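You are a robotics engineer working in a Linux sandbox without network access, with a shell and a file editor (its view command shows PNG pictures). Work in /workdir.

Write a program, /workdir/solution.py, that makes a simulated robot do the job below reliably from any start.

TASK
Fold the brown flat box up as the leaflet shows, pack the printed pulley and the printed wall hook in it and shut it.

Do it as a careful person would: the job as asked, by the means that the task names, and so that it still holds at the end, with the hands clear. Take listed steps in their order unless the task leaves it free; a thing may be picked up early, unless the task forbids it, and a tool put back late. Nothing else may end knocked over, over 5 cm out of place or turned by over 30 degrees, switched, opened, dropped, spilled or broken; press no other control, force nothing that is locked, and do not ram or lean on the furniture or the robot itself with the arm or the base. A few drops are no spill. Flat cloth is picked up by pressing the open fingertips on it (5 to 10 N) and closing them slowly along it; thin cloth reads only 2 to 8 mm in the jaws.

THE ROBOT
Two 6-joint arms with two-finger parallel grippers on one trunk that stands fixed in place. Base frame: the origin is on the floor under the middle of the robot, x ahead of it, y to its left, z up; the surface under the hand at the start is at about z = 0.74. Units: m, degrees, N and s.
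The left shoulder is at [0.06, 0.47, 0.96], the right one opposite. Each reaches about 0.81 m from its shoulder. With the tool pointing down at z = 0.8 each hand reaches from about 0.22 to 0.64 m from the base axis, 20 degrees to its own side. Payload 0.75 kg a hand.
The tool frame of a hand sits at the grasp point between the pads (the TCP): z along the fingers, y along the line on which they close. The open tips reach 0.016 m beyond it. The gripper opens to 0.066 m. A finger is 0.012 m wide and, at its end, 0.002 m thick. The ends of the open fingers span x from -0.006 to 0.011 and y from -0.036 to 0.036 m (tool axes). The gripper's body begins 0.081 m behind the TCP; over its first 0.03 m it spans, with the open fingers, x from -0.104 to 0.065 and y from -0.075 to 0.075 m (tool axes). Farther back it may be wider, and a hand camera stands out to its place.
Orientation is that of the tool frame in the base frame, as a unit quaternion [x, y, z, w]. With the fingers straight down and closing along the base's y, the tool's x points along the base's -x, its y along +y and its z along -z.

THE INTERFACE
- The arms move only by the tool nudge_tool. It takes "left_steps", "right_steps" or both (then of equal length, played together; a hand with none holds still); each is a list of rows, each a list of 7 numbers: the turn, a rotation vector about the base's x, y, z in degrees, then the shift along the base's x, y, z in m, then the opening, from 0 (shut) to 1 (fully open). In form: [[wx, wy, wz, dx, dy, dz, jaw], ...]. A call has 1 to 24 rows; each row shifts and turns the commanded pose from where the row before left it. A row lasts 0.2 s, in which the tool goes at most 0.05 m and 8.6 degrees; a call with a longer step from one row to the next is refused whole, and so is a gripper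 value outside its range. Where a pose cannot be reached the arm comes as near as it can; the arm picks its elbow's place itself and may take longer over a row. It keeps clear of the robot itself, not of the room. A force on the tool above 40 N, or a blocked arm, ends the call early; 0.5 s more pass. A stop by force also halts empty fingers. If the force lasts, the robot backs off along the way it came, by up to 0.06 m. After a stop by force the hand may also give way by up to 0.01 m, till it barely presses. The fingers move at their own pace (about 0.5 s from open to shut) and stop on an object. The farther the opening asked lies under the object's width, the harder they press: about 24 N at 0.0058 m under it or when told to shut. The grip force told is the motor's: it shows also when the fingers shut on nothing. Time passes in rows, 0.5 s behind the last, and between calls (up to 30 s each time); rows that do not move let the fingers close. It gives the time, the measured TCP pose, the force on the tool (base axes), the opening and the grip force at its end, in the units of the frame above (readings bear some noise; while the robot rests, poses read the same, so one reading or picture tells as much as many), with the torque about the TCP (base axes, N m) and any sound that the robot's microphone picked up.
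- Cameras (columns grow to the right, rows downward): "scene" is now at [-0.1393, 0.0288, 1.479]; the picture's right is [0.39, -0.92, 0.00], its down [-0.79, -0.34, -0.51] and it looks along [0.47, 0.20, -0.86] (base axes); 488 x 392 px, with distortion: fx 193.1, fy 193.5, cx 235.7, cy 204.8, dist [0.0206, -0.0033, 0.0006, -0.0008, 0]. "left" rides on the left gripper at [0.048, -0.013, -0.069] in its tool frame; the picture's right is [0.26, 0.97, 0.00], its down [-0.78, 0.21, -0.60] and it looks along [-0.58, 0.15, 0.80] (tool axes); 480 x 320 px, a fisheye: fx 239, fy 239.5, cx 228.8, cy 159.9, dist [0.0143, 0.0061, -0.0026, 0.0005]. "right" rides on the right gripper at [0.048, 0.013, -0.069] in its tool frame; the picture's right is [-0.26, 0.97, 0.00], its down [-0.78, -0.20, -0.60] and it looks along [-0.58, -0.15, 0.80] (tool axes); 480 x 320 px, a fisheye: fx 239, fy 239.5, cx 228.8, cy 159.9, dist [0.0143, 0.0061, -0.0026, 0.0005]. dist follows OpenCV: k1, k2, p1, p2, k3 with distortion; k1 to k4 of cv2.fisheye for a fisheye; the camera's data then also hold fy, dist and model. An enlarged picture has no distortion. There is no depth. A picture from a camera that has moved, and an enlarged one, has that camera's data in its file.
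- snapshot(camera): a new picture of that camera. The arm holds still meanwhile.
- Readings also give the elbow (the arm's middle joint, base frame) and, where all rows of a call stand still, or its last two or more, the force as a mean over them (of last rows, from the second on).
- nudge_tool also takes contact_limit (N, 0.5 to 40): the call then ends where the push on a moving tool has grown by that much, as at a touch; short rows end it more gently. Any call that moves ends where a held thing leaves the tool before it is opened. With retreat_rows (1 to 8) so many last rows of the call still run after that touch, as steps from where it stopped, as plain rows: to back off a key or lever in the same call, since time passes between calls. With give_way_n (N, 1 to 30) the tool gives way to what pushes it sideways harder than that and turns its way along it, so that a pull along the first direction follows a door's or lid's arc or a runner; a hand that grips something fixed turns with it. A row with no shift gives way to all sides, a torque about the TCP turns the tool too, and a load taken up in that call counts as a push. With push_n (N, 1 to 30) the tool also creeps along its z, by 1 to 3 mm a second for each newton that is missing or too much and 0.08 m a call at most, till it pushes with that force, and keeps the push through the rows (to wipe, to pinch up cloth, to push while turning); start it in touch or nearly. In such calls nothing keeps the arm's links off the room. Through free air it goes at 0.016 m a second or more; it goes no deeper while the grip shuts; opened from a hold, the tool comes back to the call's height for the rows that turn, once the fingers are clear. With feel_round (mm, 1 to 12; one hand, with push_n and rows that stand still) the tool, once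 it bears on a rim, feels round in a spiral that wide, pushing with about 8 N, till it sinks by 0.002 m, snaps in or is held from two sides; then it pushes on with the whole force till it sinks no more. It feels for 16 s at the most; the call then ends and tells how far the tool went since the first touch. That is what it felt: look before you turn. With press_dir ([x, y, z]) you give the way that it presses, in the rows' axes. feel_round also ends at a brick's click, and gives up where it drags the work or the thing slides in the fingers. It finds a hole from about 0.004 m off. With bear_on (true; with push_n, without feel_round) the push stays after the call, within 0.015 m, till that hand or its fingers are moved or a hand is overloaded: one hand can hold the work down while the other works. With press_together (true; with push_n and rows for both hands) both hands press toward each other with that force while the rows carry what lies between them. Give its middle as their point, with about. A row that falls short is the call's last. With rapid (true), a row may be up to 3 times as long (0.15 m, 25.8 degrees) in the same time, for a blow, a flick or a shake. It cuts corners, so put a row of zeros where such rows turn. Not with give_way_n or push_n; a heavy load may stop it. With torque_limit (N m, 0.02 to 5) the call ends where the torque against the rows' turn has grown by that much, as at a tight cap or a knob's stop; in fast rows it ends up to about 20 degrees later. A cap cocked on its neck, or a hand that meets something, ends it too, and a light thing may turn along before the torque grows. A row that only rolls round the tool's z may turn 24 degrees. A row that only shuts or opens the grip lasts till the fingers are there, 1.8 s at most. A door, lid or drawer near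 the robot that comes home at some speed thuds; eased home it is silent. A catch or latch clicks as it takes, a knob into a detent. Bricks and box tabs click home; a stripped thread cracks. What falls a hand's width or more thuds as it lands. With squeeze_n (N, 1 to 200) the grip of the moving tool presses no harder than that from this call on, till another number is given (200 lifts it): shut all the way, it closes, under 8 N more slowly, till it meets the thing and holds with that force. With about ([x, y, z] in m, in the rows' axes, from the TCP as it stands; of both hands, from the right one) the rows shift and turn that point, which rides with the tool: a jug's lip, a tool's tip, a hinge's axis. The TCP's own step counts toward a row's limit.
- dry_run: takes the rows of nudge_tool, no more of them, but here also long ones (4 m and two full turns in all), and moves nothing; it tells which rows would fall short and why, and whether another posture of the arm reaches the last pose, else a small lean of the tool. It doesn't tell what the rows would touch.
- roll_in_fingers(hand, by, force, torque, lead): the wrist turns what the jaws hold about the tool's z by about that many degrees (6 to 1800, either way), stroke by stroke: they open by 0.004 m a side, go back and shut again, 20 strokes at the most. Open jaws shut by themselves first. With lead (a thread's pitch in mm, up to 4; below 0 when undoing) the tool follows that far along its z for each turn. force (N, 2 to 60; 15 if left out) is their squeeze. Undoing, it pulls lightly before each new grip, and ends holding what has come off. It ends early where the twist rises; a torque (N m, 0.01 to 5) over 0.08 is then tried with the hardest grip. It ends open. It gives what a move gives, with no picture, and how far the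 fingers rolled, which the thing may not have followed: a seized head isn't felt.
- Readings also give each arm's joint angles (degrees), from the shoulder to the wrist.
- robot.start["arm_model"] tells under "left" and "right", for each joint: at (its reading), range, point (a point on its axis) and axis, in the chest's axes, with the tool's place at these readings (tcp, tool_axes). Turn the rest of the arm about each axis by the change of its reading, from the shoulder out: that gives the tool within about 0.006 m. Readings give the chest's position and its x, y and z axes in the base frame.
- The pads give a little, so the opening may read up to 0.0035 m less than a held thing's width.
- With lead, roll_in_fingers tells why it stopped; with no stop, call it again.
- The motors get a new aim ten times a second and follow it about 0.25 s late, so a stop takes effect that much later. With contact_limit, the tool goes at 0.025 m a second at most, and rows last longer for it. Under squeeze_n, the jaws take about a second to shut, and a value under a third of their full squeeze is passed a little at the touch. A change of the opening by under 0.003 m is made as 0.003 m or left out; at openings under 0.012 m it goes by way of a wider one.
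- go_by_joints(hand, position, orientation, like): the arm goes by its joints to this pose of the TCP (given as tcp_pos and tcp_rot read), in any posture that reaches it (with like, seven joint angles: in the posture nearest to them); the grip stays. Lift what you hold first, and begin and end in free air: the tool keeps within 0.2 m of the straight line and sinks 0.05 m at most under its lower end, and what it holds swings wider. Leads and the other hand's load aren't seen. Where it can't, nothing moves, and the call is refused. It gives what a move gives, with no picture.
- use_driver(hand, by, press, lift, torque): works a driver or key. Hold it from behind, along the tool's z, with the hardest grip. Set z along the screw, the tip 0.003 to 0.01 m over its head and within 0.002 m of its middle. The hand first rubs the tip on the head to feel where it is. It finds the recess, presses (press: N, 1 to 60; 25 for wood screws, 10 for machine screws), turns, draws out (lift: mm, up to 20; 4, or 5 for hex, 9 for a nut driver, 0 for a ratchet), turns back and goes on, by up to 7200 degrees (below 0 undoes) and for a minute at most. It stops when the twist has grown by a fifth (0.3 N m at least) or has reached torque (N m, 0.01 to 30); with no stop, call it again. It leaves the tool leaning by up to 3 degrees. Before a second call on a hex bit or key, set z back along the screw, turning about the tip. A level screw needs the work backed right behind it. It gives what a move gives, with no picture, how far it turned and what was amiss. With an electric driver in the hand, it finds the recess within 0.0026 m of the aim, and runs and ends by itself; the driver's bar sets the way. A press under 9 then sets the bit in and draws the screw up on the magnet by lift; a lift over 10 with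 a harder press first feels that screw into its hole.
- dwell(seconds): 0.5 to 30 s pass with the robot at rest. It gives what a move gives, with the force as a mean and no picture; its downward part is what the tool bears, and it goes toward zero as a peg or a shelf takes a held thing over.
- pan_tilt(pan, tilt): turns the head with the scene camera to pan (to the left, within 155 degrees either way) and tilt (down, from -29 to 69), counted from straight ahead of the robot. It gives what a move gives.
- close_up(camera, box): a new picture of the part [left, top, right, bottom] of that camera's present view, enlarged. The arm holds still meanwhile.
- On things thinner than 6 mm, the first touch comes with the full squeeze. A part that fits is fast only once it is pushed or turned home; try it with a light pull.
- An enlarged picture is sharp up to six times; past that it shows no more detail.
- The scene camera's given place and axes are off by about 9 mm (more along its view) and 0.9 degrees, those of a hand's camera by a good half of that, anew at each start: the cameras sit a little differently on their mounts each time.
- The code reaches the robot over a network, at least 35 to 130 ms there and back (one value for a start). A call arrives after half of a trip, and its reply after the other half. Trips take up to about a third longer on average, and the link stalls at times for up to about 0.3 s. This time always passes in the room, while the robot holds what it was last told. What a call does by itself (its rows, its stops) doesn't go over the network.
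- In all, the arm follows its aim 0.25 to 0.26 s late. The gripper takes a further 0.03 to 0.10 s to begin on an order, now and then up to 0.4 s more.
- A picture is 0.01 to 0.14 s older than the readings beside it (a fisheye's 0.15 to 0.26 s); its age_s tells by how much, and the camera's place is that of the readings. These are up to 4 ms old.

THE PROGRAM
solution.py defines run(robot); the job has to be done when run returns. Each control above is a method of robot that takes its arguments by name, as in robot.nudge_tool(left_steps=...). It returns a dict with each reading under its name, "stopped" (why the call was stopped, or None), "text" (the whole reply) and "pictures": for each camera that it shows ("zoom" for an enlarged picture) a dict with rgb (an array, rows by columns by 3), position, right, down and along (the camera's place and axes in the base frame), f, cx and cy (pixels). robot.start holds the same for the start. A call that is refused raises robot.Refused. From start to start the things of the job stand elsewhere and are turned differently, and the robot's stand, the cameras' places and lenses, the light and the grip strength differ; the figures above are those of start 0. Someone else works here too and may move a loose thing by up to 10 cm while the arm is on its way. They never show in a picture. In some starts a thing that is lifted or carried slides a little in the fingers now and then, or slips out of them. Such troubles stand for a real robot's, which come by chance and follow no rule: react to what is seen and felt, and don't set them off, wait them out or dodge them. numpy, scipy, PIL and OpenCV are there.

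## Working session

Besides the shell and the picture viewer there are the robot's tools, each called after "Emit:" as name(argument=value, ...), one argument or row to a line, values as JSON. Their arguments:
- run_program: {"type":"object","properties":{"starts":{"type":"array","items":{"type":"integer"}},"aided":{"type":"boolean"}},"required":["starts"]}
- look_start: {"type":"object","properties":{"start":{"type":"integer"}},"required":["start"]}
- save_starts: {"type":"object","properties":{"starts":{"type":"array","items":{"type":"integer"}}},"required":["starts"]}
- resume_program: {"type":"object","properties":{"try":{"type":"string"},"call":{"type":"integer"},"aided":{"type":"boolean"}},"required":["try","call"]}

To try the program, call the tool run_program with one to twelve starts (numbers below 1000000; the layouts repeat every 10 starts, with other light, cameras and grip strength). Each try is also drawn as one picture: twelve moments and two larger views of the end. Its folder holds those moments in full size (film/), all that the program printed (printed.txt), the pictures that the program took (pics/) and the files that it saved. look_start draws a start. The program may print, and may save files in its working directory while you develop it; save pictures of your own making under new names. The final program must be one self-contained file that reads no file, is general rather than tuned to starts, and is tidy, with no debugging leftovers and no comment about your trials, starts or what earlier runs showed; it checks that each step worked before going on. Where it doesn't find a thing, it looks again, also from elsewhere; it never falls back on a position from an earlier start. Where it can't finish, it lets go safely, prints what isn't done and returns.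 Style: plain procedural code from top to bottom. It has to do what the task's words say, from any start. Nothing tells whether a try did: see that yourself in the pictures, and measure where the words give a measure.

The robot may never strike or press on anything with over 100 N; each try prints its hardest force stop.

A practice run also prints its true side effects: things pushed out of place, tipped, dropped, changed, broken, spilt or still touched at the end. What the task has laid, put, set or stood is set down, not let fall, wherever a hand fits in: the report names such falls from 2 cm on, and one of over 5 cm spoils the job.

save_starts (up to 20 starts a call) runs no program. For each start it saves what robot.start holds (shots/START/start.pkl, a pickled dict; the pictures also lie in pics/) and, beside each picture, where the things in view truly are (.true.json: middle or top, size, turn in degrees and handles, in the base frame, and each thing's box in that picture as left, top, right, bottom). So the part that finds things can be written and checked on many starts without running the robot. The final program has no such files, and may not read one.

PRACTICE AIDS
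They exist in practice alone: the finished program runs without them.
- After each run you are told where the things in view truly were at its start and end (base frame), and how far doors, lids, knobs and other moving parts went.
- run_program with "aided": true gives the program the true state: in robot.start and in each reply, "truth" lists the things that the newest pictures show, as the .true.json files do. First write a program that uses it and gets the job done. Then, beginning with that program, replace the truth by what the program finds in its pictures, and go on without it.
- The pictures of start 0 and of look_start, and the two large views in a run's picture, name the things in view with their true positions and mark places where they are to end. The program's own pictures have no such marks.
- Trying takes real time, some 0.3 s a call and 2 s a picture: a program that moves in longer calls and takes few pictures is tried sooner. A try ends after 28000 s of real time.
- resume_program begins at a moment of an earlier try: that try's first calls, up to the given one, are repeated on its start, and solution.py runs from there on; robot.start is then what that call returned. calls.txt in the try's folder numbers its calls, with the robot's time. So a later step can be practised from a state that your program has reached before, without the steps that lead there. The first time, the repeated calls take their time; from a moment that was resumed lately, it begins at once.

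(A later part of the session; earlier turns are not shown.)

```bash
cd /workdir; cat src/a_kin.py src/b_move.py
```

```text
import itertools
import re

import cv2
import numpy as np
from scipy.optimize import least_squares
from scipy.spatial.transform import Rotation

HANDS = ('left', 'right')
TABLE = 0.74
UP = np.array([0.0, 0.0, 1.0])

# What the program knows at the moment: readings, commands, calibration, the box's pose and folds.
S = {}


class Failed(Exception):
    """A step that could not be done."""


# ---------------------------------------------------------------- geometry and arm kinematics

SHOULDER = {'left': np.array([0.06, 0.47, 0.96]), 'right': np.array([0.06, -0.47, 0.96])}
TOOL_LENGTH = 0.1997
TOOL_IN_WRIST = np.array([[0.0, 0, 1], [0, 1, 0], [-1, 0, 0]])
JOINT_LOW = np.array([-170, -100, 17, -170, 8, -171])
JOINT_HIGH = np.array([170, 68.5, 170, 170, 122, 171])


def unit(v):
    v = np.asarray(v, float)
    return v / np.linalg.norm(v)


def turn(degrees):
    return Rotation.from_rotvec(np.asarray(degrees, float), degrees=True).as_matrix()


def turn_of(R):
    return Rotation.from_matrix(R).as_rotvec(degrees=True)


def rx(a):
    c, s = np.cos(np.radians(a)), np.sin(np.radians(a))
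    return np.array([[1, 0, 0], [0, c, -s], [0, s, c]])


def ry(a):
    c, s = np.cos(np.radians(a)), np.sin(np.radians(a))
    return np.array([[c, 0, s], [0, 1, 0], [-s, 0, c]])


def rz(a):
    c, s = np.cos(np.radians(a)), np.sin(np.radians(a))
    return np.array([[c, -s, 0], [s, c, 0], [0, 0, 1]])


def heading(v):
    return np.degrees(np.arctan2(v[1], v[0]))


def tool(azimuth, tilt, roll=0.0):
    """Tool axes: fingers tilted from straight down toward the azimuth, rolled about themselves."""
    return rz(azimuth) @ ry(-tilt) @ np.diag([-1.0, 1, -1]) @ rz(roll)


def forward(hand, q):
    base = rz(q[0])
    forearm = base @ ry(q[1] + q[2] - 90)
    wrist = SHOULDER[hand] + base @ ry(q[1]) @ [0.06, 0, 0.3] + 0.3 * forearm[:, 0]
    R = forearm @ rx(q[3]) @ ry(q[4]) @ rx(q[5]) @ TOOL_IN_WRIST
    return wrist + TOOL_LENGTH * R[:, 2], R


def inverse(hand, p, R):
    w = p - TOOL_LENGTH * R[:, 2] - SHOULDER[hand]
    upper, offset = np.hypot(0.3, 0.06), np.degrees(np.arctan2(0.06, 0.3))
    bend = np.arccos(np.clip((w @ w - upper ** 2 - 0.09) / (0.6 * upper), -1, 1))
    lean = np.arctan2(np.hypot(w[0], w[1]), w[2]) - np.arctan2(0.3 * np.sin(bend), upper + 0.3 * np.cos(bend))
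    q = [heading(w), np.degrees(lean) - offset, np.degrees(bend) + offset]
    M = (rz(q[0]) @ ry(q[1] + q[2] - 90)).T @ R @ TOOL_IN_WRIST.T
    wrist = [np.arctan2(M[1, 0], -M[2, 0]), np.arccos(np.clip(M[0, 0], -1, 1)), np.arctan2(M[0, 1], M[0, 2])]
    return np.array([*q, *np.degrees(wrist)])


def leverage(hand, q, point=np.zeros(3)):
    """How a point of the tool moves with each joint (m per radian), one row for each joint."""
    def place(q):
        p, R = forward(hand, q)
        return p + R @ point

    return np.array([place(q + step) - place(q) for step in 0.001 * np.eye(6)]) / np.radians(0.001)


def joint_margin(q):
    return min((q - JOINT_LOW).min(), (JOINT_HIGH - q).min())


# ---------------------------------------------------------------- moving the arms

# Each joint sticks within a band around its command (degrees), sags under the arm's weight and yields to
# a load (degrees per N m). The commands lead by that much.
BAND = np.array([0.13, 1.08, 0.39, 0.14, 0.18, 0.16])
SAG = np.array([0, 2.2, 1.2, 2.0, 0.4, 0])
YIELD = np.array([0.35, 0.41, 0.23, 1.4, 0.6, 1.4])
OPENING = 0.066
TIP = np.array([0.0025, 0.0, 0.015])
TIP_CORNER = np.array([0.0085, 0.033, 0.015])


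def note(reply):
    if 'clock' in reply:
        S['reading'] = reply
    S['clicks'] += sum(heard.count('click') for heard in re.findall('heard: .*', reply['text']))
    return reply


def read_pose(hand):
    r = S['reading']
    return np.array(r[hand + '_tcp_pos']), Rotation.from_quat(r[hand + '_tcp_rot']).as_matrix()


def read_joints(hand):
    return inverse(hand, *read_pose(hand))


def true_pose(hand):
    return forward(hand, read_joints(hand) + S['zero'][hand])


def gap(hand):
    return S['reading'][hand + '_finger_gap']


def command_for(hand, q, way):
    return forward(hand, q + SAG * leverage(hand, q)[:, 2] + [0, -0.24, 0, 0, 0, 0] + BAND * way)


def hold_joints(hand, q):
    """Make these joint angles the place from which the next move is reckoned."""
    S['aim'][hand], S['goal'][hand] = q, (*forward(hand, q + S['zero'][hand]), np.zeros(3))


def learn_command(hand, gain=0.2):
    """After a move through free air, the readings tell where the command really stands."""
    p, R = S['command'][hand]
    p1, R1 = command_for(hand, read_joints(hand), S['way'][hand])
    S['command'][hand] = (p + gain * (p1 - p), turn(gain * turn_of(R1 @ R.T)) @ R)


def joints_for(hand, p, R, point=np.zeros(3)):
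    return inverse(hand, p - R @ point, R) - S['zero'][hand]


def rows_to(targets):
    """The rows that take each hand's command to {hand: (joints, opening)}."""
    steps = {}
    for hand, (q, opening) in targets.items():
        S['way'][hand] = np.clip(S['way'][hand] + (q - S['aim'][hand]) / 0.1, -1, 1)
        p, R = command_for(hand, q, S['way'][hand])
        p0, R0 = S['command'][hand]
        steps[hand] = np.r_[turn_of(R @ R0.T), p - p0]
        S['aim'][hand], S['command'][hand], S['opening'][hand] = q, (p, R), opening
    n = 1 + int(max(max(np.linalg.norm(s[:3]) / 8.55, np.linalg.norm(s[3:]) / 0.0499) for s in steps.values()))
    return [{hand: [float(v) for v in (*(step / n), np.clip(S['opening'][hand] / OPENING, 0, 1))] for hand, step in steps.items()}] * n


def play(tracks, rest=0, **options):
    """Run {hand: [(joints, opening), ...]} and return the replies' text. A stop by force raises Failed."""
    length = max(len(track) for track in tracks.values()) + rest
    text, i, rows, before = '', 0, [], {}
    while i < length or rows:
        while i < length and len(rows) < 24:
            before[i] = dict(S['aim']), dict(S['way'])
            rows += [(i, row) for row in rows_to({hand: track[min(i, len(track) - 1)] for hand, track in tracks.items()})]
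            i += 1
        reply = note(S['robot'].nudge_tool(**{hand + '_steps': [row[hand] for _, row in rows[:24]] for hand in tracks}, **options))
        text += reply['text']
        if not reply['stopped']:
            rows = rows[24:]
            continue
        # A stop sets the commands of both hands to where they stand.
        for hand in HANDS:
            S['command'][hand] = read_pose(hand)
            if hand in tracks:
                S['way'][hand] = np.zeros(6)
                learn_command(hand, 0.4)
        slipped = re.search(r'row (\d+).*left the tool', reply['stopped'])
        if not slipped:
            for hand in HANDS:
                S['way'][hand] = np.zeros(6)
                hold_joints(hand, read_joints(hand))
            raise Failed('a move was stopped: ' + reply['stopped'])
        i, rows = rows[min(int(slipped.group(1)), len(rows)) - 1][0], []
        S['aim'], S['way'] = before[i]
        tracks = {hand: tracks.get(hand, [(S['aim'][hand], S['opening'][hand])]) for hand in HANDS}
    return text


def swing(targets, opening=None, rest=2):
    """Move through free air by the joints: {hand: joints}."""
    tracks = {}
    for hand, q in targets.items():
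        q0 = S['aim'][hand]
        (p0, R0), (p1, R1) = forward(hand, q0), forward(hand, q)
        n = 1 + int(max(np.linalg.norm(p1 - p0) / 0.035, np.linalg.norm(turn_of(R1 @ R0.T)) / 7.5, np.abs(q - q0).max() / 9))
        tracks[hand] = [(q0 + (q - q0) * (i + 1) / n, S['opening'][hand] if opening is None else opening) for i in range(n)]
    play(tracks, rest=rest)
    for hand, q in targets.items():
        learn_command(hand)
        hold_joints(hand, q)


def way(p=None, R=None, opening=None, push=(0, 0, 0), speed=0.01):
    """A waypoint: the place of a point of the tool, the tool's axes, the opening and the force to push with."""
    return dict(p=p, R=R, opening=opening, push=np.asarray(push, float), speed=speed)


def line_track(hand, ways, point=TIP):
    """Straight lines of a point of the tool through the waypoints; what they leave out stays as it was."""
    p0, R0, push0 = S['goal'][hand]
    p0, opening0, track = p0 + R0 @ point, S['opening'][hand], []
    for w in ways:
        p, R, opening = (old if w[key] is None else w[key] for key, old in (('p', p0), ('R', R0), ('opening', opening0)))
        spun = turn_of(R @ R0.T)
        travel = np.linalg.norm(p - p0) + 0.002 * np.linalg.norm(w['push'] - push0)
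        n = 1 + int(max(travel, 0.0015 * np.linalg.norm(spun), 0.5 * abs(opening - opening0)) / w['speed'])
        for t in np.arange(1, n + 1) / n:
            q = joints_for(hand, p0 + t * (p - p0), turn(t * spun) @ R0, point)
            if joint_margin(q) < -1.5:
                raise Failed('a place is out of the %s arm\'s reach' % hand)
            track.append((q + YIELD * (leverage(hand, q, point) @ (push0 + t * (w['push'] - push0))), opening0 + t * (opening - opening0)))
        p0, R0, opening0, push0 = p, R, opening, w['push']
    S['goal'][hand] = (p0 - R0 @ point, R0, push0)
    return track


def line(hand, ways, point=TIP, rest=0, **options):
    return play({hand: line_track(hand, ways, point)}, rest=rest, **options)


def tip_at(hand, point=TIP):
    p, R = true_pose(hand)
    return p + R @ point


def park_joints(hand):
    side = 1 if hand == 'left' else -1
    return inverse(hand, np.array([0.40, 0.40 * side, 1.02]), tool(0, 10))
```

```bash
cd /workdir; cat src/c_model.py src/d_see.py
```

```text
# ---------------------------------------------------------------- the box as hinged panels
# Box frame: origin under the middle of the bottom, X toward the far side wall, Y toward the front wall, Z up.

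def blank_panels():
    """name: (parent, a point of the crease, its axis, outline), all in the flat blank."""
    def mirrored(half):
        return half + [(-x, y) for x, y in half[::-1]]

    panels = {
        'bottom': (None, None, None, mirrored([(.0815, -.0767), (.0815, .0767)])),
        'front': ('bottom', (0, .0767), (1, 0), mirrored([(.082, .0767), (.082, .125)])),
        'top': ('front', (0, .125), (1, 0), mirrored([(.0785, .125), (.0785, .1316)])),
        'inner': ('top', (0, .1316), (1, 0),
                  mirrored([(.0785, .1316), (.0757, .178), (.062, .178), (.060, .181), (.029, .181), (.027, .178)])),
        'back': ('bottom', (0, -.0767), (-1, 0), mirrored([(.0805, -.1247), (.0805, -.0767)])),
        'lid': ('back', (0, -.1247), (-1, 0), mirrored([(.077, -.2676), (.077, -.1247)])),
        'flap': ('lid', (0, -.2676), (-1, 0), mirrored([(.060, -.308), (.0715, -.2676)]))}
    side = [(.0815, -.0735), (.129, -.0735), (.129, .0735), (.0815, .0735)]
    front_ear = [(.084, .0735), (.127, .0735), (.127, .1135), (.117, .1333), (.084, .1333)]
    back_ear = [(.084, -.129), (.117, -.129), (.127, -.109), (.127, -.0735), (.084, -.0735)]
    wing = [(.077, -.2615), (.116, -.246), (.116, -.1755), (.109, -.161), (.101, -.149), (.092, -.139),
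            (.084, -.1335), (.077, -.1315)]
    for where, s in (('far', 1), ('near', -1)):
        for name, parent, point, axis, outline in (
                ('side', 'bottom', (s * .0815, 0), (0, -s), side),
                ('front ear', where + ' side', (0, .0735), (1, 0), front_ear),
                ('back ear', where + ' side', (0, -.0735), (-1, 0), back_ear),
                ('wing', 'lid', (s * .077, 0), (0, -s), wing)):
            panels[where + ' ' + name] = (parent, point, axis, [(s * x, y) for x, y in outline][::s])
    return panels


PANELS = blank_panels()
THICK = 0.003


def cut_edges(step=0.005):
    """Points (x, y, outward nx, ny) along each panel's share of the blank's outline."""
    outlines = {name: np.array(panel[3], 'float32') for name, panel in PANELS.items()}
    edges = {}
    for name, outline in outlines.items():
        points = []
        for a, b in zip(outline, np.roll(outline, -1, 0)):
            along = unit(b - a)
            out = np.array([along[1], -along[0]])
            n = int(np.linalg.norm(b - a) / step)
            for i in range(n):
                p = a + (b - a) * (i + 0.5) / n
                beyond = tuple(float(v) for v in 1000 * (p + 0.005 * out))
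                if all(cv2.pointPolygonTest(1000 * o, beyond, False) < 0 for o in outlines.values()):
                    points.append([*p, *out])
        edges[name] = np.array(points).reshape(-1, 4)
    return edges


CUT_EDGES = cut_edges()


def panel_frames(folds):
    """For each panel the turn and shift that take it from the flat blank to where these folds put it."""
    frames = {'bottom': (np.eye(3), np.zeros(3))}
    for name, (parent, point, axis, _) in PANELS.items():
        if parent:
            R = turn(np.array([*axis, 0.0]) * folds.get(name, 0))
            c = np.array([*point, THICK / 2])
            A, a = frames[parent]
            frames[name] = (A @ R, A @ (c - R @ c) + a)
    return frames


def from_box(points, pose=None):
    x, y, yaw = S['box'] if pose is None else pose
    return np.asarray(points, float) @ rz(yaw).T + [x, y, TABLE]


def to_box(points):
    x, y, yaw = S['box']
    return (np.asarray(points, float) - [x, y, TABLE]) @ rz(yaw)


def box_tool(azimuth, tilt, roll=0.0):
    return tool(S['box'][2] + azimuth, tilt, roll)


# ---------------------------------------------------------------- cameras

def camera_axes(pic):
    return np.column_stack([pic['right'], pic['down'], pic['along']])


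def placed(pic, position, axes):
    return dict(pic, position=position, right=axes[:, 0], down=axes[:, 1], along=axes[:, 2])


def nudged(pic, x):
    """The picture with its camera shifted by x[:3] (mm) and turned by x[3:] (degrees)."""
    return placed(pic, pic['position'] + np.asarray(x[:3]) / 1000, turn(x[3:]) @ camera_axes(pic))


def on_hand(pic, zero, mount):
    """A hand camera's picture, placed by the joints' zeros and the mount's error."""
    hand, (p0, R0) = pic['hand'], pic['read']
    p, R = forward(hand, inverse(hand, p0, R0) + zero)
    return placed(pic, p + R @ (R0.T @ (pic['told'][0] - p0) + mount[:3] / 1000), R @ turn(mount[3:]) @ R0.T @ pic['told'][1])


def corrected(pic):
    if 'hand' in pic:
        return on_hand(pic, S['zero'][pic['hand']], S['mount'][pic['hand']])
    return nudged(placed(pic, *pic['told']), S['mount']['scene'])


def take(camera, box=None):
    """A picture, or an enlarged part of one, with its camera where the calibration puts it."""
    if box is None:
        pic = note(S['robot'].snapshot(camera=camera))['pictures'][camera]
    else:
        pic = note(S['robot'].close_up(camera=camera, box=[int(round(v)) for v in box]))['pictures']['zoom']
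    pic = dict(pic, told=(np.array(pic['position']), camera_axes(pic)))
    if camera in HANDS:
        pic.update(hand=camera, read=read_pose(camera))
    return corrected(pic)


def close_look(centre, half):
    """The scene camera's enlarged view of what lies within about `half` of a point."""
    scene = corrected(S['scene'])
    u, v = project(scene, centre)[0]
    k = half * scene['f'] / ((centre - scene['position']) @ scene['along'])
    height, width = scene['rgb'].shape[:2]
    wide = k * width / height
    u, v = np.clip(u, wide, width - wide), np.clip(v, k, height - k)
    return take('scene', [u - wide, v - k, u + wide, v + k])


def project(pic, points):
    x, y, z = ((np.atleast_2d(points) - pic['position']) @ camera_axes(pic)).T
    k = pic.get('dist')
    if pic.get('model') == 'fisheye':
        r = np.hypot(x, y) + 1e-12
        t = np.arctan2(r, z)
        s = t * (1 + k[0] * t ** 2 + k[1] * t ** 4 + k[2] * t ** 6 + k[3] * t ** 8) / r
        a, b = x * s, y * s
    else:
        z = np.maximum(z, 1e-4)
        a, b = x / z, y / z
        if k is not None:
            r2 = a * a + b * b
            s = 1 + k[0] * r2 + k[1] * r2 ** 2 + k[4] * r2 ** 3
            a, b = (a * s + 2 * k[2] * a * b + k[3] * (r2 + 2 * a * a),
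                    b * s + k[2] * (r2 + 2 * b * b) + 2 * k[3] * a * b)
    return np.column_stack([pic['cx'] + pic['f'] * a, pic['cy'] + pic.get('fy', pic['f']) * b])


def sample(image, uv):
    uv = np.clip(uv, -1e4, 1e4).astype('float32')
    return cv2.remap(image, uv[..., 0], uv[..., 1], cv2.INTER_LINEAR, borderValue=(np.nan,) * 4)


def top_view(pic, xs, ys, z):
    """The picture's colours on a level grid (rows along x, columns along y)."""
    X, Y = np.meshgrid(xs, ys, indexing='ij')
    uv = project(pic, np.column_stack([X.ravel(), Y.ravel(), np.full(X.size, z)]))
    return sample(pic['rgb'].astype('float32'), uv.reshape(*X.shape, 2))


def brownness(pic):
    if 'brown' not in pic:
        rgb = cv2.GaussianBlur(pic['rgb'].astype('float32'), (0, 0), 0.8)
        brown = rgb[..., 0] - rgb[..., 2]
        if 'hand' in pic:
            dark = (rgb.sum(2) < 0.3 * np.percentile(rgb.sum(2), 80)).astype('uint8')
            dark = cv2.dilate(cv2.morphologyEx(dark, cv2.MORPH_OPEN, np.ones((7, 7))), np.ones((5, 5)))
            brown[dark > 0] = np.nan
        pic['brown'] = brown
    return pic['brown']


def flat_outline(names):
    """Points on the upper cut edges of these flat panels, and points just outside them (box frame)."""
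    e = np.vstack([CUT_EDGES[n] for n in names])
    points = np.column_stack([e[:, :2], np.full(len(e), THICK)])
    return points, np.column_stack([e[:, 2:], np.zeros(len(e))])


def find_outline(pic, points, outward, reach):
    """Where the card's colour ends, within `reach` pixels across each outline point: pixels, normals, found."""
    brown = brownness(pic)
    uv = project(pic, points)
    along = project(pic, points + 0.001 * np.cross(UP, outward)) - uv
    normal = np.column_stack([along[:, 1], -along[:, 0]])
    normal /= np.linalg.norm(normal, axis=1)[:, None] + 1e-9
    normal *= np.sign(((project(pic, points + 0.001 * outward) - uv) * normal).sum(1))[:, None]
    s = np.arange(-reach - 2, reach + 2.01, 0.5)
    profile = sample(brown, uv[:, None] + s[None, :, None] * normal[:, None])
    fall, s = np.nan_to_num(profile[:, :-6] - profile[:, 6:]), s[3:-3]
    i = np.clip((fall * (1 - 0.3 * np.abs(s) / reach)).argmax(1), 1, len(s) - 2)
    a, b, c = (fall[np.arange(len(uv)), i + d] for d in (-1, 0, 1))
    offset = s[i] + 0.5 * np.clip(0.5 * (a - c) / np.minimum(a - 2 * b + c, -1e-6), -1, 1)
    found = (b > 0.25 * (np.nanpercentile(brown, 90) - np.nanpercentile(brown, 10))) & (b >= a) & (b >= c)
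    return uv + offset[:, None] * normal, normal, found


def outline_errors(pic, points, match):
    pixels, normal, found = match
    return ((project(pic, points[found]) - pixels[found]) * normal[found]).sum(1)


def fit_flat(pics, names, pose, reaches):
    """The box's pose that lays these flat panels' outline on the pictures, and how many points agree."""
    points, outward = flat_outline(names)
    scale = np.array([0.001, 0.001, 0.3])
    pose = np.array(pose, float)
    for reach in reaches:
        matches = [find_outline(pic, from_box(points, pose), outward @ rz(pose[2]).T, reach) for pic in pics]

        def errors(x):
            world = from_box(points, pose + x * scale)
            return np.concatenate([outline_errors(pic, world, m) for pic, m in zip(pics, matches)] + [0.05 * x])

        fit = least_squares(errors, np.zeros(3), loss='cauchy', f_scale=max(reach / 5, 0.7))
        pose += fit.x * scale
    return pose, int((np.abs(fit.fun[:-3]) < 1.5).sum())


def search_blank(scene):
    """The flat blank's rough pose: where its shape best covers brown and is ringed by something else."""
    cell = 0.005
    xs, ys = np.arange(-0.1, 1.05, cell), np.arange(-0.85, 0.85, cell)
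    r, g, b = np.nan_to_num(top_view(scene, xs, ys, TABLE)).transpose(2, 0, 1)
    warmth = (r - b) / (r + g + b + 30)
    low, high = np.percentile(warmth[70:150, 100:240], [20, 92])
    card = (np.clip((warmth - low) / (high - low), 0, 1) * (g < r) * (g > b)).astype('float32')
    best = (-1, None)
    for yaw in range(-180, 180, 4):
        shape = np.zeros((141, 141), 'uint8')
        for panel in PANELS.values():
            corners = np.array(panel[3]) @ rz(yaw)[:2, :2].T / cell + 70
            cv2.fillPoly(shape, [np.round(corners[:, ::-1]).astype('int32')], 1)
        ring = cv2.dilate(shape, np.ones((7, 7))) - shape
        score = cv2.matchTemplate(card, (shape / shape.sum() - ring / ring.sum()).astype('float32'), cv2.TM_CCORR)
        i, j = np.unravel_index(score.argmax(), score.shape)
        if score[i, j] > best[0]:
            best = (score[i, j], (xs[i + 70], ys[j + 70], yaw))
    return best


def locate_blank():
    for pan, tilt in ((None, None), (-15, 55), (15, 45)):
        if pan is not None:
            note(S['robot'].pan_tilt(pan=pan, tilt=tilt))
        S['scene'] = take('scene')
        score, pose = search_blank(S['scene'])
        if score > 0.3:
            pic = close_look(from_box([0, -0.06, 0], pose), 0.24)
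            S['box'], agree = fit_flat([pic], PANELS, pose, (14, 8, 4))
            if agree > 100:
                return pic
    raise Failed('the flat box was not found')


def fit_camera(pic, points, outward, reaches):
    """The outline's pixels in a picture whose camera may stand well off its told place."""
    x = np.zeros(6)
    for reach in reaches:
        match = find_outline(nudged(pic, x), points, outward, reach)
        x = least_squares(lambda x: np.r_[outline_errors(nudged(pic, x), points, match), x / [15, 15, 15, 4, 4, 4] * reach / 6],
                          x, loss='cauchy', f_scale=max(reach / 5, 0.5)).x
    pixels, normal, found = match
    found[found] = np.abs(outline_errors(nudged(pic, x), points, match)) < 0.8
    return pixels, normal, found


def calibration_views(hand):
    """Joint angles from which a hand's camera sees the blank, with the wrist turned in different ways."""
    side = 1 if hand == 'left' else -1
    centre = from_box([0, -0.05, 0])
    views = []
    for roll, tilt, lean, height in ((0, 35, 0, 0.23), (-60, 25, 30, 0.17), (-110, 30, -10, 0.21), (-40, 10, -40, 0.15),
                                     (30, 40, -35, 0.14), (100, 30, 15, 0.20), (70, 15, 45, 0.15), (0, 45, 35, 0.17)):
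        bearing = heading(centre - SHOULDER[hand])
        R = tool(bearing + side * lean, tilt, side * roll)
        sight = R @ unit([-0.4, 0, 0.9])
        p = centre + sight * (height + 0.07) / min(sight[2], -0.75) - R @ [0.048, 0, -0.069]
        p[2] = TABLE + height
        p[0] = np.clip(p[0], 0.30 + 0.1 * R[0, 2], 0.52)
        for _ in range(40):
            q = joints_for(hand, p, R)
            if q[1] < 60 and q[2] > 35:
                break
            p[:2] -= 0.01 * unit((p - SHOULDER[hand])[:2])
        if joint_margin(q) > 5:
            views.append(q)
    return views


def fingertip_pixels(pics):
    """The corners of the two open fingertips in a hand's pictures: the tops of what stays dark in all of them."""
    grey = np.median([pic['rgb'].mean(2) for pic in pics], axis=0).astype('float32')
    grey = cv2.resize(grey, None, fx=4, fy=4, interpolation=cv2.INTER_CUBIC)
    dark = cv2.morphologyEx((grey < 0.6 * np.median(grey[:400])).astype('uint8'), cv2.MORPH_OPEN, np.ones((3, 3)))
    _, labels = cv2.connectedComponents(dark)
    pixels = []
    for s, middle in zip((-1, 1), project(pics[0], finger_points(pics[0], [0.005, 0.042, -0.01]))):
        v, u = np.nonzero(labels == labels[int(4 * middle[1]), int(4 * middle[0])])
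        top = np.argmin(v + 0.5 * s * u)
        pixels.append([(u[top] + 0.5) / 4 - 0.5, (v[top] + 0.5) / 4 - 0.5])
    return np.array(pixels)


def finger_points(pic, point):
    """A point of one open finger and its twin on the other, where they were when the picture was taken."""
    p, R = forward(pic['hand'], inverse(pic['hand'], *pic['read']) + S['zero'][pic['hand']])
    return p + (np.array([[1, -1, 1], [1, 1, 1]]) * point) @ R.T


def adjust_cameras(shots, tips):
    """Fit joint zeros, camera mounts and the blank's pose to the outlines and fingertips that the pictures show."""
    points, _ = flat_outline(PANELS)
    pose = S['box'].copy()
    spread = np.r_[np.tile([0.8, 0.8, 0.8, 2.5, 2.5, 4, 4, 4, 4, 0.4, 0.4, 0.4], 2), 7, 7, 9, 0.7, 0.7, 0.7]

    def unpack(x):
        for i, hand in enumerate(HANDS):
            S['zero'][hand], S['mount'][hand] = x[12 * i:12 * i + 6], x[12 * i + 6:12 * i + 12]
        S['mount']['scene'] = x[24:30]
        S['box'] = pose + x[30:] * [0.001, 0.001, 0.3]

    def errors(x):
        unpack(x)
        return np.concatenate([outline_errors(corrected(pic), from_box(points), match)[::2] / 1.5 for pic, match in shots]
                              + [(project(corrected(pic), finger_points(pic, TIP_CORNER)) - pixels).ravel() / 0.8 for pic, pixels in tips]
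                              + [x[:30] / spread, x[30:] / 30])

    start = np.r_[S['zero']['left'], S['mount']['left'], S['zero']['right'], S['mount']['right'], S['mount']['scene'], 0, 0, 0]
    unpack(least_squares(errors, start, loss='soft_l1', x_scale='jac', max_nfev=25).x)
    return [np.sqrt(np.mean(outline_errors(corrected(pic), from_box(points), match) ** 2)) for pic, match in shots]


def calibrate():
    """Use the flat blank as a target to find the joints' zeros and where the three cameras really sit."""
    points, outward = flat_outline(PANELS)
    for _ in range(4):
        before = locate_blank()
        pose = S['box'].copy()
        pics = [before]
        for hand in HANDS:
            for q in calibration_views(hand):
                swing({hand: q}, OPENING, rest=3)
                pics.append(take(hand))
            swing({hand: park_joints(hand)})
        pics.append(locate_blank())
        if np.all(np.abs(S['box'] - pose) < [0.002, 0.002, 0.5]):
            break
    else:
        raise Failed('the flat box did not lie still')
    seen = [[pic for pic in pics if pic.get('hand') == hand] for hand in HANDS]
    tips = [(own[0], fingertip_pixels(own)) for own in seen]
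    for reaches in ((40, 25, 14, 7, 3), (8, 4, 2)):
        shots = [(pic, fit_camera(corrected(pic), from_box(points), outward @ rz(S['box'][2]).T,
                                  reaches if 'hand' in pic else (6, 3))) for pic in pics]
        shots = [shot for shot in shots if shot[1][2].sum() > 50]
        errors = adjust_cameras(shots, tips)
    for hand in HANDS:
        hold_joints(hand, S['aim'][hand])
    for hand in HANDS:
        if sum(e < 2 and shot[0].get('hand') == hand for e, shot in zip(errors, shots)) < 4:
            raise Failed('the %s hand camera could not be calibrated' % hand)
    for pic in (pics[-1], seen[0][0], seen[1][0]):
        learn_colours(corrected(pic))
    learn_clutter()


def begin(robot):
    S.clear()
    S.update(robot=robot, reading=robot.start, aim={}, goal={}, way={}, command={}, opening=dict.fromkeys(HANDS, OPENING),
             folds={}, colours={}, clutter=False, clicks=0,
             zero={hand: np.zeros(6) for hand in HANDS}, mount={camera: np.zeros(6) for camera in (*HANDS, 'scene')})
    for hand in HANDS:
        S['way'][hand] = np.array([0, 0.3, 0, 0, 0, 0])
        S['command'][hand] = command_for(hand, read_joints(hand), S['way'][hand])
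        hold_joints(hand, read_joints(hand))
    swing({hand: park_joints(hand) for hand in HANDS})
    note(robot.pan_tilt(pan=0, tilt=52))
```

```bash
cd /workdir; cat src/d_see2.py src/g_pack.py src/h_run.py
```

```text
# ---------------------------------------------------------------- seeing the half-folded box and the parts
# Every picture is laid out on the table's plane, where a thing covers the shadow that it casts from the camera.

CELL = 0.0015
GRID = np.arange(0.15, 0.85, CELL), np.arange(-0.55, 0.45, CELL)
SLABS = {name: np.array([(x, y, z) for x, y in panel[3] for z in (0, THICK)]) for name, panel in PANELS.items()}


def cast(eye, points):
    """Where the rays from a camera through these points meet the table."""
    rays = points - eye
    return eye[:2] + rays[:, :2] * (TABLE - eye[2]) / np.minimum(rays[:, 2:], -0.02)


def shadow(eye, pose, frames):
    mask = np.zeros((len(GRID[0]), len(GRID[1])), 'uint8')
    for name, (A, a) in frames.items():
        cells = (cast(eye, from_box(SLABS[name] @ A.T + a, pose)) - [GRID[0][0], GRID[1][0]]) / CELL
        cv2.fillConvexPoly(mask, cv2.convexHull(np.round(16 * cells[:, ::-1]).astype('int32')), 1, shift=4)
    return mask


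def table_colours(pic):
    rgb = top_view(dict(pic, rgb=cv2.GaussianBlur(pic['rgb'], (0, 0), 0.8)), *GRID, TABLE)
    r, g, b = np.nan_to_num(rgb).transpose(2, 0, 1)
    return (r - b) / (r + g + b + 30), r + g + b, g < 0.9 * b


def learn_colours(pic):
    """How warm the table and the card look to this camera, and how bright the card is."""
    warmth, bright, _ = table_colours(pic)
    card = shadow(pic['position'], S['box'], panel_frames({}))
    lit = bright > 0.4 * np.percentile(bright[card > 0], 90)
    around, card = (cv2.dilate(card, np.ones((21, 21))) > card) & lit, (card > 0) & lit
    S['colours'][pic.get('hand', 'scene')] = np.percentile(warmth[around], 35), np.median(warmth[card]), np.median(bright[card])


def card_votes(pic):
    """+1 where the picture shows card, -1 where it shows something else, 0 where it cannot tell."""
    table, card, usual = S['colours'][pic.get('hand', 'scene')]
    warmth, bright, purple = table_colours(pic)
    votes = np.clip(4 * ((warmth - table) / (card - table) - 0.55), -1, 1)
    dark = cv2.morphologyEx(((bright < 0.55 * usual) & (votes < 0)).astype('uint8'), cv2.MORPH_OPEN, np.ones((3, 3)))
    votes[(dark > 0) | (bright < 0.25 * usual) | purple | S['clutter']] = 0
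    return votes.astype('float32')


def learn_clutter():
    """Leave out the places around the flat box that could be taken for card, such as the floor."""
    scene = corrected(S['scene'])
    blank = cv2.dilate(shadow(scene['position'], S['box'], panel_frames({})), np.ones((15, 15)))
    S['clutter'] = cv2.dilate(((card_votes(scene) > -0.3) & (blank == 0)).astype('uint8'), np.ones((7, 7))) > 0


def match_box(pics, free=(), steps=(8, 4, 2, 1, 0.5)):
    """The pose and the free folds whose shadows cover the card best, and how well their rims agree (1 at best)."""
    views = [(pic['position'], card_votes(pic)) for pic in pics]
    scale = np.array([0.001, 0.001, 0.4] + [1.0] * len(free))

    def shadows(x):
        frames = panel_frames({**S['folds'], **dict(zip(free, x[3:]))})
        return [(shadow(eye, x[:3], frames), votes) for eye, votes in views]

    def score(x):
        return sum(cv2.mean(votes, mask)[0] * cv2.countNonZero(mask) for mask, votes in shadows(x))

    x = np.r_[S['box'], [S['folds'].get(name, 0) for name in free]]
    for step in steps:
        best, improved = score(x), True
        while improved:
            improved = False
            for move in step * np.vstack([np.diag(scale), -np.diag(scale)]):
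                while (tried := score(x + move)) > best:
                    x, best, improved = x + move, tried, True
        if step == 8:
            for i in range(3, len(x)):
                x = max((np.r_[x[:i], angle, x[i + 1:]] for angle in (x[i], *range(0, 101, 10))), key=score)
    mask, votes = shadows(x)[0]
    inner, outer = mask > cv2.erode(mask, np.ones((11, 11))), cv2.dilate(mask, np.ones((11, 11))) > mask
    agree = (votes[inner].sum() - votes[outer].sum()) / (np.abs(votes[inner | outer]).sum() + 100)
    return x[:3], dict(zip(free, x[3:])), agree


def box_picture(half=0.22):
    return close_look(from_box([0, -0.06, 0.03]), half)


def away(pose, distance, degrees):
    return np.linalg.norm(S['box'][:2] - pose[:2]) > distance or abs(S['box'][2] - pose[2]) > degrees


def locate():
    """Find the box's pose anew; while its lid lies flat, the lid's cut edges tell it best."""
    free = ('back',) if S['folds'].get('back') else ()
    for half in (0.22, 0.26, 0.3, 0.22):
        pic, before = box_picture(half), S['box']
        S['box'], folds, agree = match_box([pic], free)
        if agree > 0.6 and not away(before, 0.03, 10):
            S['folds'].update(folds)
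            if not free:
                flat = [name for name, (A, _) in panel_frames(S['folds']).items() if A[2, 2] > 0.999]
                S['box'], _ = fit_flat([pic], flat, S['box'], (8, 4))
            return
    raise Failed('the box was not found')


def watch_box():
    if away(match_box([box_picture()], steps=(4, 2, 1))[0], 0.007, 3):
        raise Failed('the box has moved')


def check_fold(name, least, *hands):
    """Measure a fold with the scene camera and the cameras of these hands."""
    angle = match_box([box_picture()] + [take(hand) for hand in hands], (name,), (8, 4, 2))[1][name]
    if angle < least:
        S['folds'][name] = max(angle, 0)
        raise Failed('the %s stands at only %.0f degrees' % (name, angle))


# name: the outline, the place to grip it and the width there. The hook is gripped across its x.
PARTS = {'pulley': (0.025 * np.array([rz(a)[0, :2] for a in range(0, 360, 15)]), (0, 0), 0.05),
         'wall hook': (np.array([(-36, -18), (36, -18), (36, 18), (7, 18), (7, 11), (29, 11), (29, -3), (21, -11), (-36, -11)]) / 1000,
                       (-0.014, -0.0145), 0.007)}
PART_HEIGHT = 0.019


def part_colour(name, rgb):
    r, g, b = np.nan_to_num(rgb).transpose(2, 0, 1)
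    if name == 'pulley':
        return (np.minimum(g, b) - r > 0.08 * (r + g + b) + 4) & (b > 0.78 * g) & (g > 0.8 * b)
    return (np.minimum(r, b) - g > 0.05 * (r + g + b) + 3) & (b > 0.6 * r) & (r > 0.6 * b)


def fit_part(name, pic, near, reach):
    """A part's place, turn and side up within `reach` of a point, and how well its shape fits there."""
    cell, size = 0.001, 70
    xs, ys = (c + np.arange(-reach - size * cell, reach + size * cell, cell) for c in near[:2])
    seen = part_colour(name, top_view(pic, xs, ys, TABLE)).astype('float32')
    seen = cv2.morphologyEx(seen, cv2.MORPH_CLOSE, np.ones((5, 5)))
    best = dict(fit=0.0)
    for yaw, mirror in [(0, 1)] if name == 'pulley' else [(yaw, mirror) for yaw in range(0, 360, 4) for mirror in (1, -1)]:
        outline, shape = near[:2] + (PARTS[name][0] * [1, mirror]) @ rz(yaw)[:2, :2].T, np.zeros((2 * size + 1, 2 * size + 1), 'uint8')
        for z in np.linspace(TABLE, TABLE + PART_HEIGHT, 6):
            corners = (cast(pic['position'], np.column_stack([outline, np.full(len(outline), z)])) - near[:2]) / cell + size
            cv2.fillPoly(shape, [np.round(16 * corners[:, ::-1]).astype('int32')], 1, shift=4)
        shared = cv2.matchTemplate(seen, shape.astype('float32'), cv2.TM_CCORR)
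        i, j = np.unravel_index(shared.argmax(), shared.shape)
        fit = shared[i, j] / (shape.sum() + seen[i:i + 2 * size + 1, j:j + 2 * size + 1].sum() - shared[i, j])
        if fit > best['fit']:
            best = dict(fit=fit, place=np.array([xs[i + size], ys[j + size], TABLE]), yaw=yaw, mirror=mirror)
    return best


def search_part(name, pic):
    """The patch of a picture that is most like the part in colour and shape."""
    cell = 0.003
    xs, ys = np.arange(0.24, 0.80, cell), np.arange(-0.42, 0.42, cell)
    seen = part_colour(name, top_view(pic, xs, ys, TABLE + PART_HEIGHT / 2)).astype('uint8')
    _, _, stats, middles = cv2.connectedComponentsWithStats(seen)
    areas, parts = stats[1:, 4] * cell ** 2, [dict(fit=0.0)]
    for k in [k for k in np.argsort(np.abs(areas - 0.0024)) if 0.0003 < areas[k] < 0.005][:2]:
        near = np.array([xs[0] + cell * middles[k + 1, 1], ys[0] + cell * middles[k + 1, 0], TABLE])
        parts.append(fit_part(name, pic if 'hand' in pic else close_look(near, 0.09), near, 0.03))
    return max(parts, key=lambda part: part['fit'])


def find_part(name):
    """Look for a part with the scene camera; if that does not show it whole, with each hand's camera too."""
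    parts = [search_part(name, close_look(np.array([0.52, 0, TABLE]), 0.32))]
    for hand, x, y, azimuth in (('right', 0.52, -0.25, 60), ('left', 0.52, 0.25, -60), ('right', 0.36, -0.36, 0), ('left', 0.36, 0.16, -90)):
        if parts[-1]['fit'] > 0.65:
            break
        swing({hand: joints_for(hand, np.array([x, y, 1.0]), tool(azimuth, 0))}, OPENING, rest=3)
        parts.append(search_part(name, take(hand)))
        stand_back(hand)
    part = max(parts, key=lambda part: part['fit'])
    if part['fit'] < 0.35:
        raise Failed('the %s was not found' % name)
    return part


# ---------------------------------------------------------------- packing

def block(xs, ys, zs):
    return [(x, y, z) for x in np.linspace(*xs, 5) for y in np.linspace(*ys, 5) for z in zs]


# Points of the gripper's rail, bracket and camera, from between the fingertips.
HULL = np.array(block((-0.02, 0.032), (-0.075, 0.075), (-0.075, -0.105)) + block((-0.105, -0.03), (-0.022, 0.022), (-0.083, -0.14))
                + block((0.035, 0.065), (-0.028, 0.028), (-0.062, -0.095))) - END
FINGERS = np.array(block((-0.005, 0.005), (-0.035, 0.035), (0,)) + block((-0.025, 0.025), (-0.055, 0.055), (-0.05,)))


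def clearance(p, R):
    """How far a gripper beside the open box keeps from the table, the tray and the lid."""
    x, y, z = to_box(p + np.vstack([FINGERS, HULL]) @ R.T).T
    tray = np.max([np.abs(x) - 0.085, np.abs(y) - 0.08, z - 0.052], axis=0)
    lid = np.max([np.abs(x) - 0.085, np.abs(y + 0.155) - 0.08, z - 0.17], axis=0)
    if np.abs(to_box(p)[:2]).max() < 0.08:
        tray, lid = tray[len(FINGERS):], lid[len(FINGERS):]
    return min(z[len(FINGERS):].min(), tray.min(), lid.min())


def comfort(hand, p, R):
    """How many degrees the arm's joints keep from their limits and from the stretched arm."""
    q = joints_for(hand, p, R, END)
    return min(joint_margin(q), q[2] - 24)


def part_grip(name, part, hand, tilt, roll):
    """The tool's axes, and the fingertips' place for an opening, that grip a part with the fingers tilted outward."""
    _, (u, v), width = PARTS[name]
    middle = part['place'] + rz(part['yaw']) @ [u, part['mirror'] * v, PART_HEIGHT / 2]
    R = tool(heading(middle - SHOULDER[hand]), tilt)
    if name == 'wall hook':
        across = unit(np.cross(R[:, 2], rz(part['yaw'])[:, 0]))
        R = np.column_stack([np.cross(across, R[:, 2]), across, R[:, 2]])
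    R = R @ rz(roll)

    def place(opening):
        height = TABLE + 0.003 + abs(R[2, 1]) * opening / 2 + 0.006 * abs(R[2, 0])
        return middle + R[:, 2] * (height - middle[2]) / R[2, 2]

    return R, place


def place_in_box(name, part, hand, R, p):
    """The best of the ways to set a part that is held like this down in its half of the bottom: comfort, place, axes."""
    options = []
    for side in (1, -1):
        if name == 'pulley':
            spin, spot = S['box'][2] + 90 * side - heading(R[:, 1]), (-0.03, -0.003)
        else:
            spin, spot = S['box'][2] + 90 * side - part['yaw'], (0.025 if side * part['mirror'] < 0 else 0.037, -0.004 - 0.014 * side)
        grip = part['place'] + rz(part['yaw']) @ [PARTS[name][1][0], part['mirror'] * PARTS[name][1][1], 0]
        p1, R1 = from_box([*spot, THICK]) + rz(spin) @ (p - grip), rz(spin) @ R
        wrist = abs(joints_for(hand, p1, R1, END)[5] - joints_for(hand, p, R, END)[5])
        options.append((min(comfort(hand, p1 + z * UP, R1) for z in (0, 0.07)) - wrist / 100, p1, R1))
    return max(options, key=lambda option: option[0])


def plan_grip(name, part):
    """The hand, tilt and roll that reach a part best, and the slide that brings it nearer if it is too far off to be lifted."""
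    options = []
    for hand, tilt, roll, most in itertools.product(HANDS, range(0, 51, 5), (0, 180, 90, 270), (0, 0.04, 0.08, 0.2)):
        if roll % 180 and (name != 'pulley' or tilt > 5):
            continue
        R, place = part_grip(name, part, hand, tilt, roll)
        p, slide = place(PARTS[name][2]), [0.55, 0.2 * SIDE[hand], TABLE] - part['place']
        slide *= min(most / max(np.linalg.norm(slide), 0.001), 1)
        if not most and (tilt > 10 or place_in_box(name, part, hand, R, p)[0] < 8):
            continue
        path = [p + t * slide - back * R[:, 2] for t in (0, 0.5, 1) for back in (0, 0.08)]
        ease, room = min(comfort(hand, point, R) for point in path), min(clearance(point, R) for point in path)
        if ease > 0 and room > 0.003:
            merit = 40 * (not most) + 60 * np.linalg.norm(slide) + min(ease, 12) + 1000 * min(room, 0.015) - 0.4 * tilt
            options.append((merit - abs(joints_for(hand, p, R, END)[5]) / 100 - roll % 180 / 30, hand, tilt, roll, slide))
    if not options:
        raise Failed('the %s lies where no hand gets at it' % name)
    return max(options, key=lambda option: option[0])[1:]


def holding(hand, name):
    width = PARTS[name][2]
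    return S['reading'][hand + '_grasp_force'] > 3 and 0.4 * width < gap(hand) < width + 0.015


def grip_part(name, part, hand, tilt, roll):
    """Look again from close by, then close the fingers on the part. Tells how it was gripped, or None."""
    width = PARTS[name][2]
    opening = min(width + 0.026, OPENING)
    R, place = part_grip(name, part, hand, tilt, roll)
    above = place(opening) - 0.06 * R[:, 2]
    rise(hand)
    swing({hand: joints_for(hand, above - 0.08 * R[:, 2], R, END)}, OPENING, rest=0)
    line(hand, [way(above, speed=0.02)], END, rest=3)
    again = fit_part(name, take(hand), part['place'], 0.03)
    if again['fit'] < 0.45 or np.linalg.norm(again['place'] - part['place']) > 0.015:
        return None
    if again['fit'] > 0.65:
        if np.cos(np.radians(again['yaw'] - part['yaw'])) < 0.95:
            return None
        part = again
    R, place = part_grip(name, part, hand, tilt, roll)
    line(hand, [way(place(opening) - 0.04 * R[:, 2], R, opening), way(place(opening), speed=0.006)], END, rest=1)
    line(hand, [way(place(width + 0.008), opening=width + 0.008, speed=0.005), way(opening=0)], END, rest=2)
    return (part, R, place(width + 0.008)) if holding(hand, name) else None


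def release(hand, name):
    line(hand, [way(opening=min(max(gap(hand), PARTS[name][2]) + 0.013, OPENING), speed=0.004)], END, rest=1)
    line(hand, [way(aimed_at(hand) - 0.08 * S['goal'][hand][1][:, 2])], END)


def in_box(name, part):
    """Whether the part lies on the bottom, clear of where the wings and the flap come down."""
    outline = np.column_stack([PARTS[name][0] * [1, part['mirror']], 0 * PARTS[name][0][:, 0]])
    x, y, _ = to_box(part['place'] + outline @ rz(part['yaw']).T).T
    return np.abs(x).max() < 0.074 and -0.076 < y.min() and y.max() < 0.06


def pack(name):
    leave_front_wall()
    set_down = False
    for _ in range(8):
        part = find_part(name)
        locate()
        if set_down and in_box(name, part):
            return
        set_down = False
        hand, tilt, roll, slide = plan_grip(name, part)
        gripped = grip_part(name, part, hand, tilt, roll)
        if gripped:
            part, R, p = gripped
            if slide.any():
                line(hand, [way(p + slide)], END, rest=1)
            else:
                _, p1, R1 = place_in_box(name, part, hand, R, p)
                line(hand, [way(p + 0.075 * UP)], END)
                if holding(hand, name):
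                    swing({hand: joints_for(hand, p1 + 0.072 * UP, R1, END)})
                if holding(hand, name):
                    line(hand, [way(p1 + 0.02 * UP), way(p1, push=-1.5 * UP, speed=0.005)], END, rest=2)
                    set_down = holding(hand, name)
        release(hand, name)
        stand_back(hand)
    raise Failed('the %s could not be put in the box' % name)


# ---------------------------------------------------------------- the job

# What to do, and the box's pose (x, y, turn) at which both arms reach well for it.
STEPS = (('fold the near side up', (0.44, -0.055, -12), fold_side, -1),
         ('fold the far side up', (0.418, -0.055, -12), fold_side, 1),
         ('fold the back ears in', (0.418, -0.055, -12), fold_ears, 'right'),
         ('fold the front ears in', (0.42, 0.085, 0), fold_ears, 'left'),
         ('fold the front wall up', (0.42, 0.085, 0), curl_front),
         ('lock the front wall', (0.42, 0.085, 0), lock_front),
         ('fold the back wall up', (0.40, 0.02, 5), raise_back),
         ('fold the near wing in', (0.39, 0.05, -25), fold_wing, -1),
         ('fold the far wing in', (0.39, 0.05, -25), fold_wing, 1),
         ('fold the flap in', (0.39, -0.02, 10), fold_flap),
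         ('pack the pulley', (0.38, 0.0, -20), pack, 'pulley'),
         ('pack the wall hook', (0.38, 0.0, -20), pack, 'wall hook'),
         ('shut the lid', (0.42, 0.03, 5), shut_lid))


def place_box(pose):
    for _ in range(4):
        locate()
        if not away(pose, 0.01, 4):
            return
        if S['folds'].get('inner', 0) < 90:
            shift_box(pose)
        else:
            carry_box(pose)
    raise Failed('the box could not be moved into reach')


def back_off():
    """Open the fingers a little, draw them out along themselves and stand back."""
    for hand in HANDS[::-1]:
        try:
            p, R = true_pose(hand)
            if p[2] < TABLE + 0.2:
                line(hand, [way(opening=min(gap(hand) + 0.02, OPENING)), way(p - 0.04 * R[:, 2])], END)
            stand_back(hand)
        except Failed as trouble:
            print('While backing off, %s.' % trouble)


def perform(what, pose, action, *arguments):
    for _ in range(4):
        try:
            place_box(pose)
            action(*arguments)
            return True
        except Failed as trouble:
            print('Trying to %s: %s.' % (what, trouble))
            back_off()
    return False


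def run(robot):
    left = list(STEPS)
    try:
        begin(robot)
        calibrate()
        while left and perform(*left[0]):
            left.pop(0)
    except (Failed, robot.Refused) as trouble:
        print('Stopping: %s.' % trouble)
        back_off()
    print('Not done: %s.' % ', '.join(step[0] for step in left) if left else 'The box is folded, packed and shut.')
```

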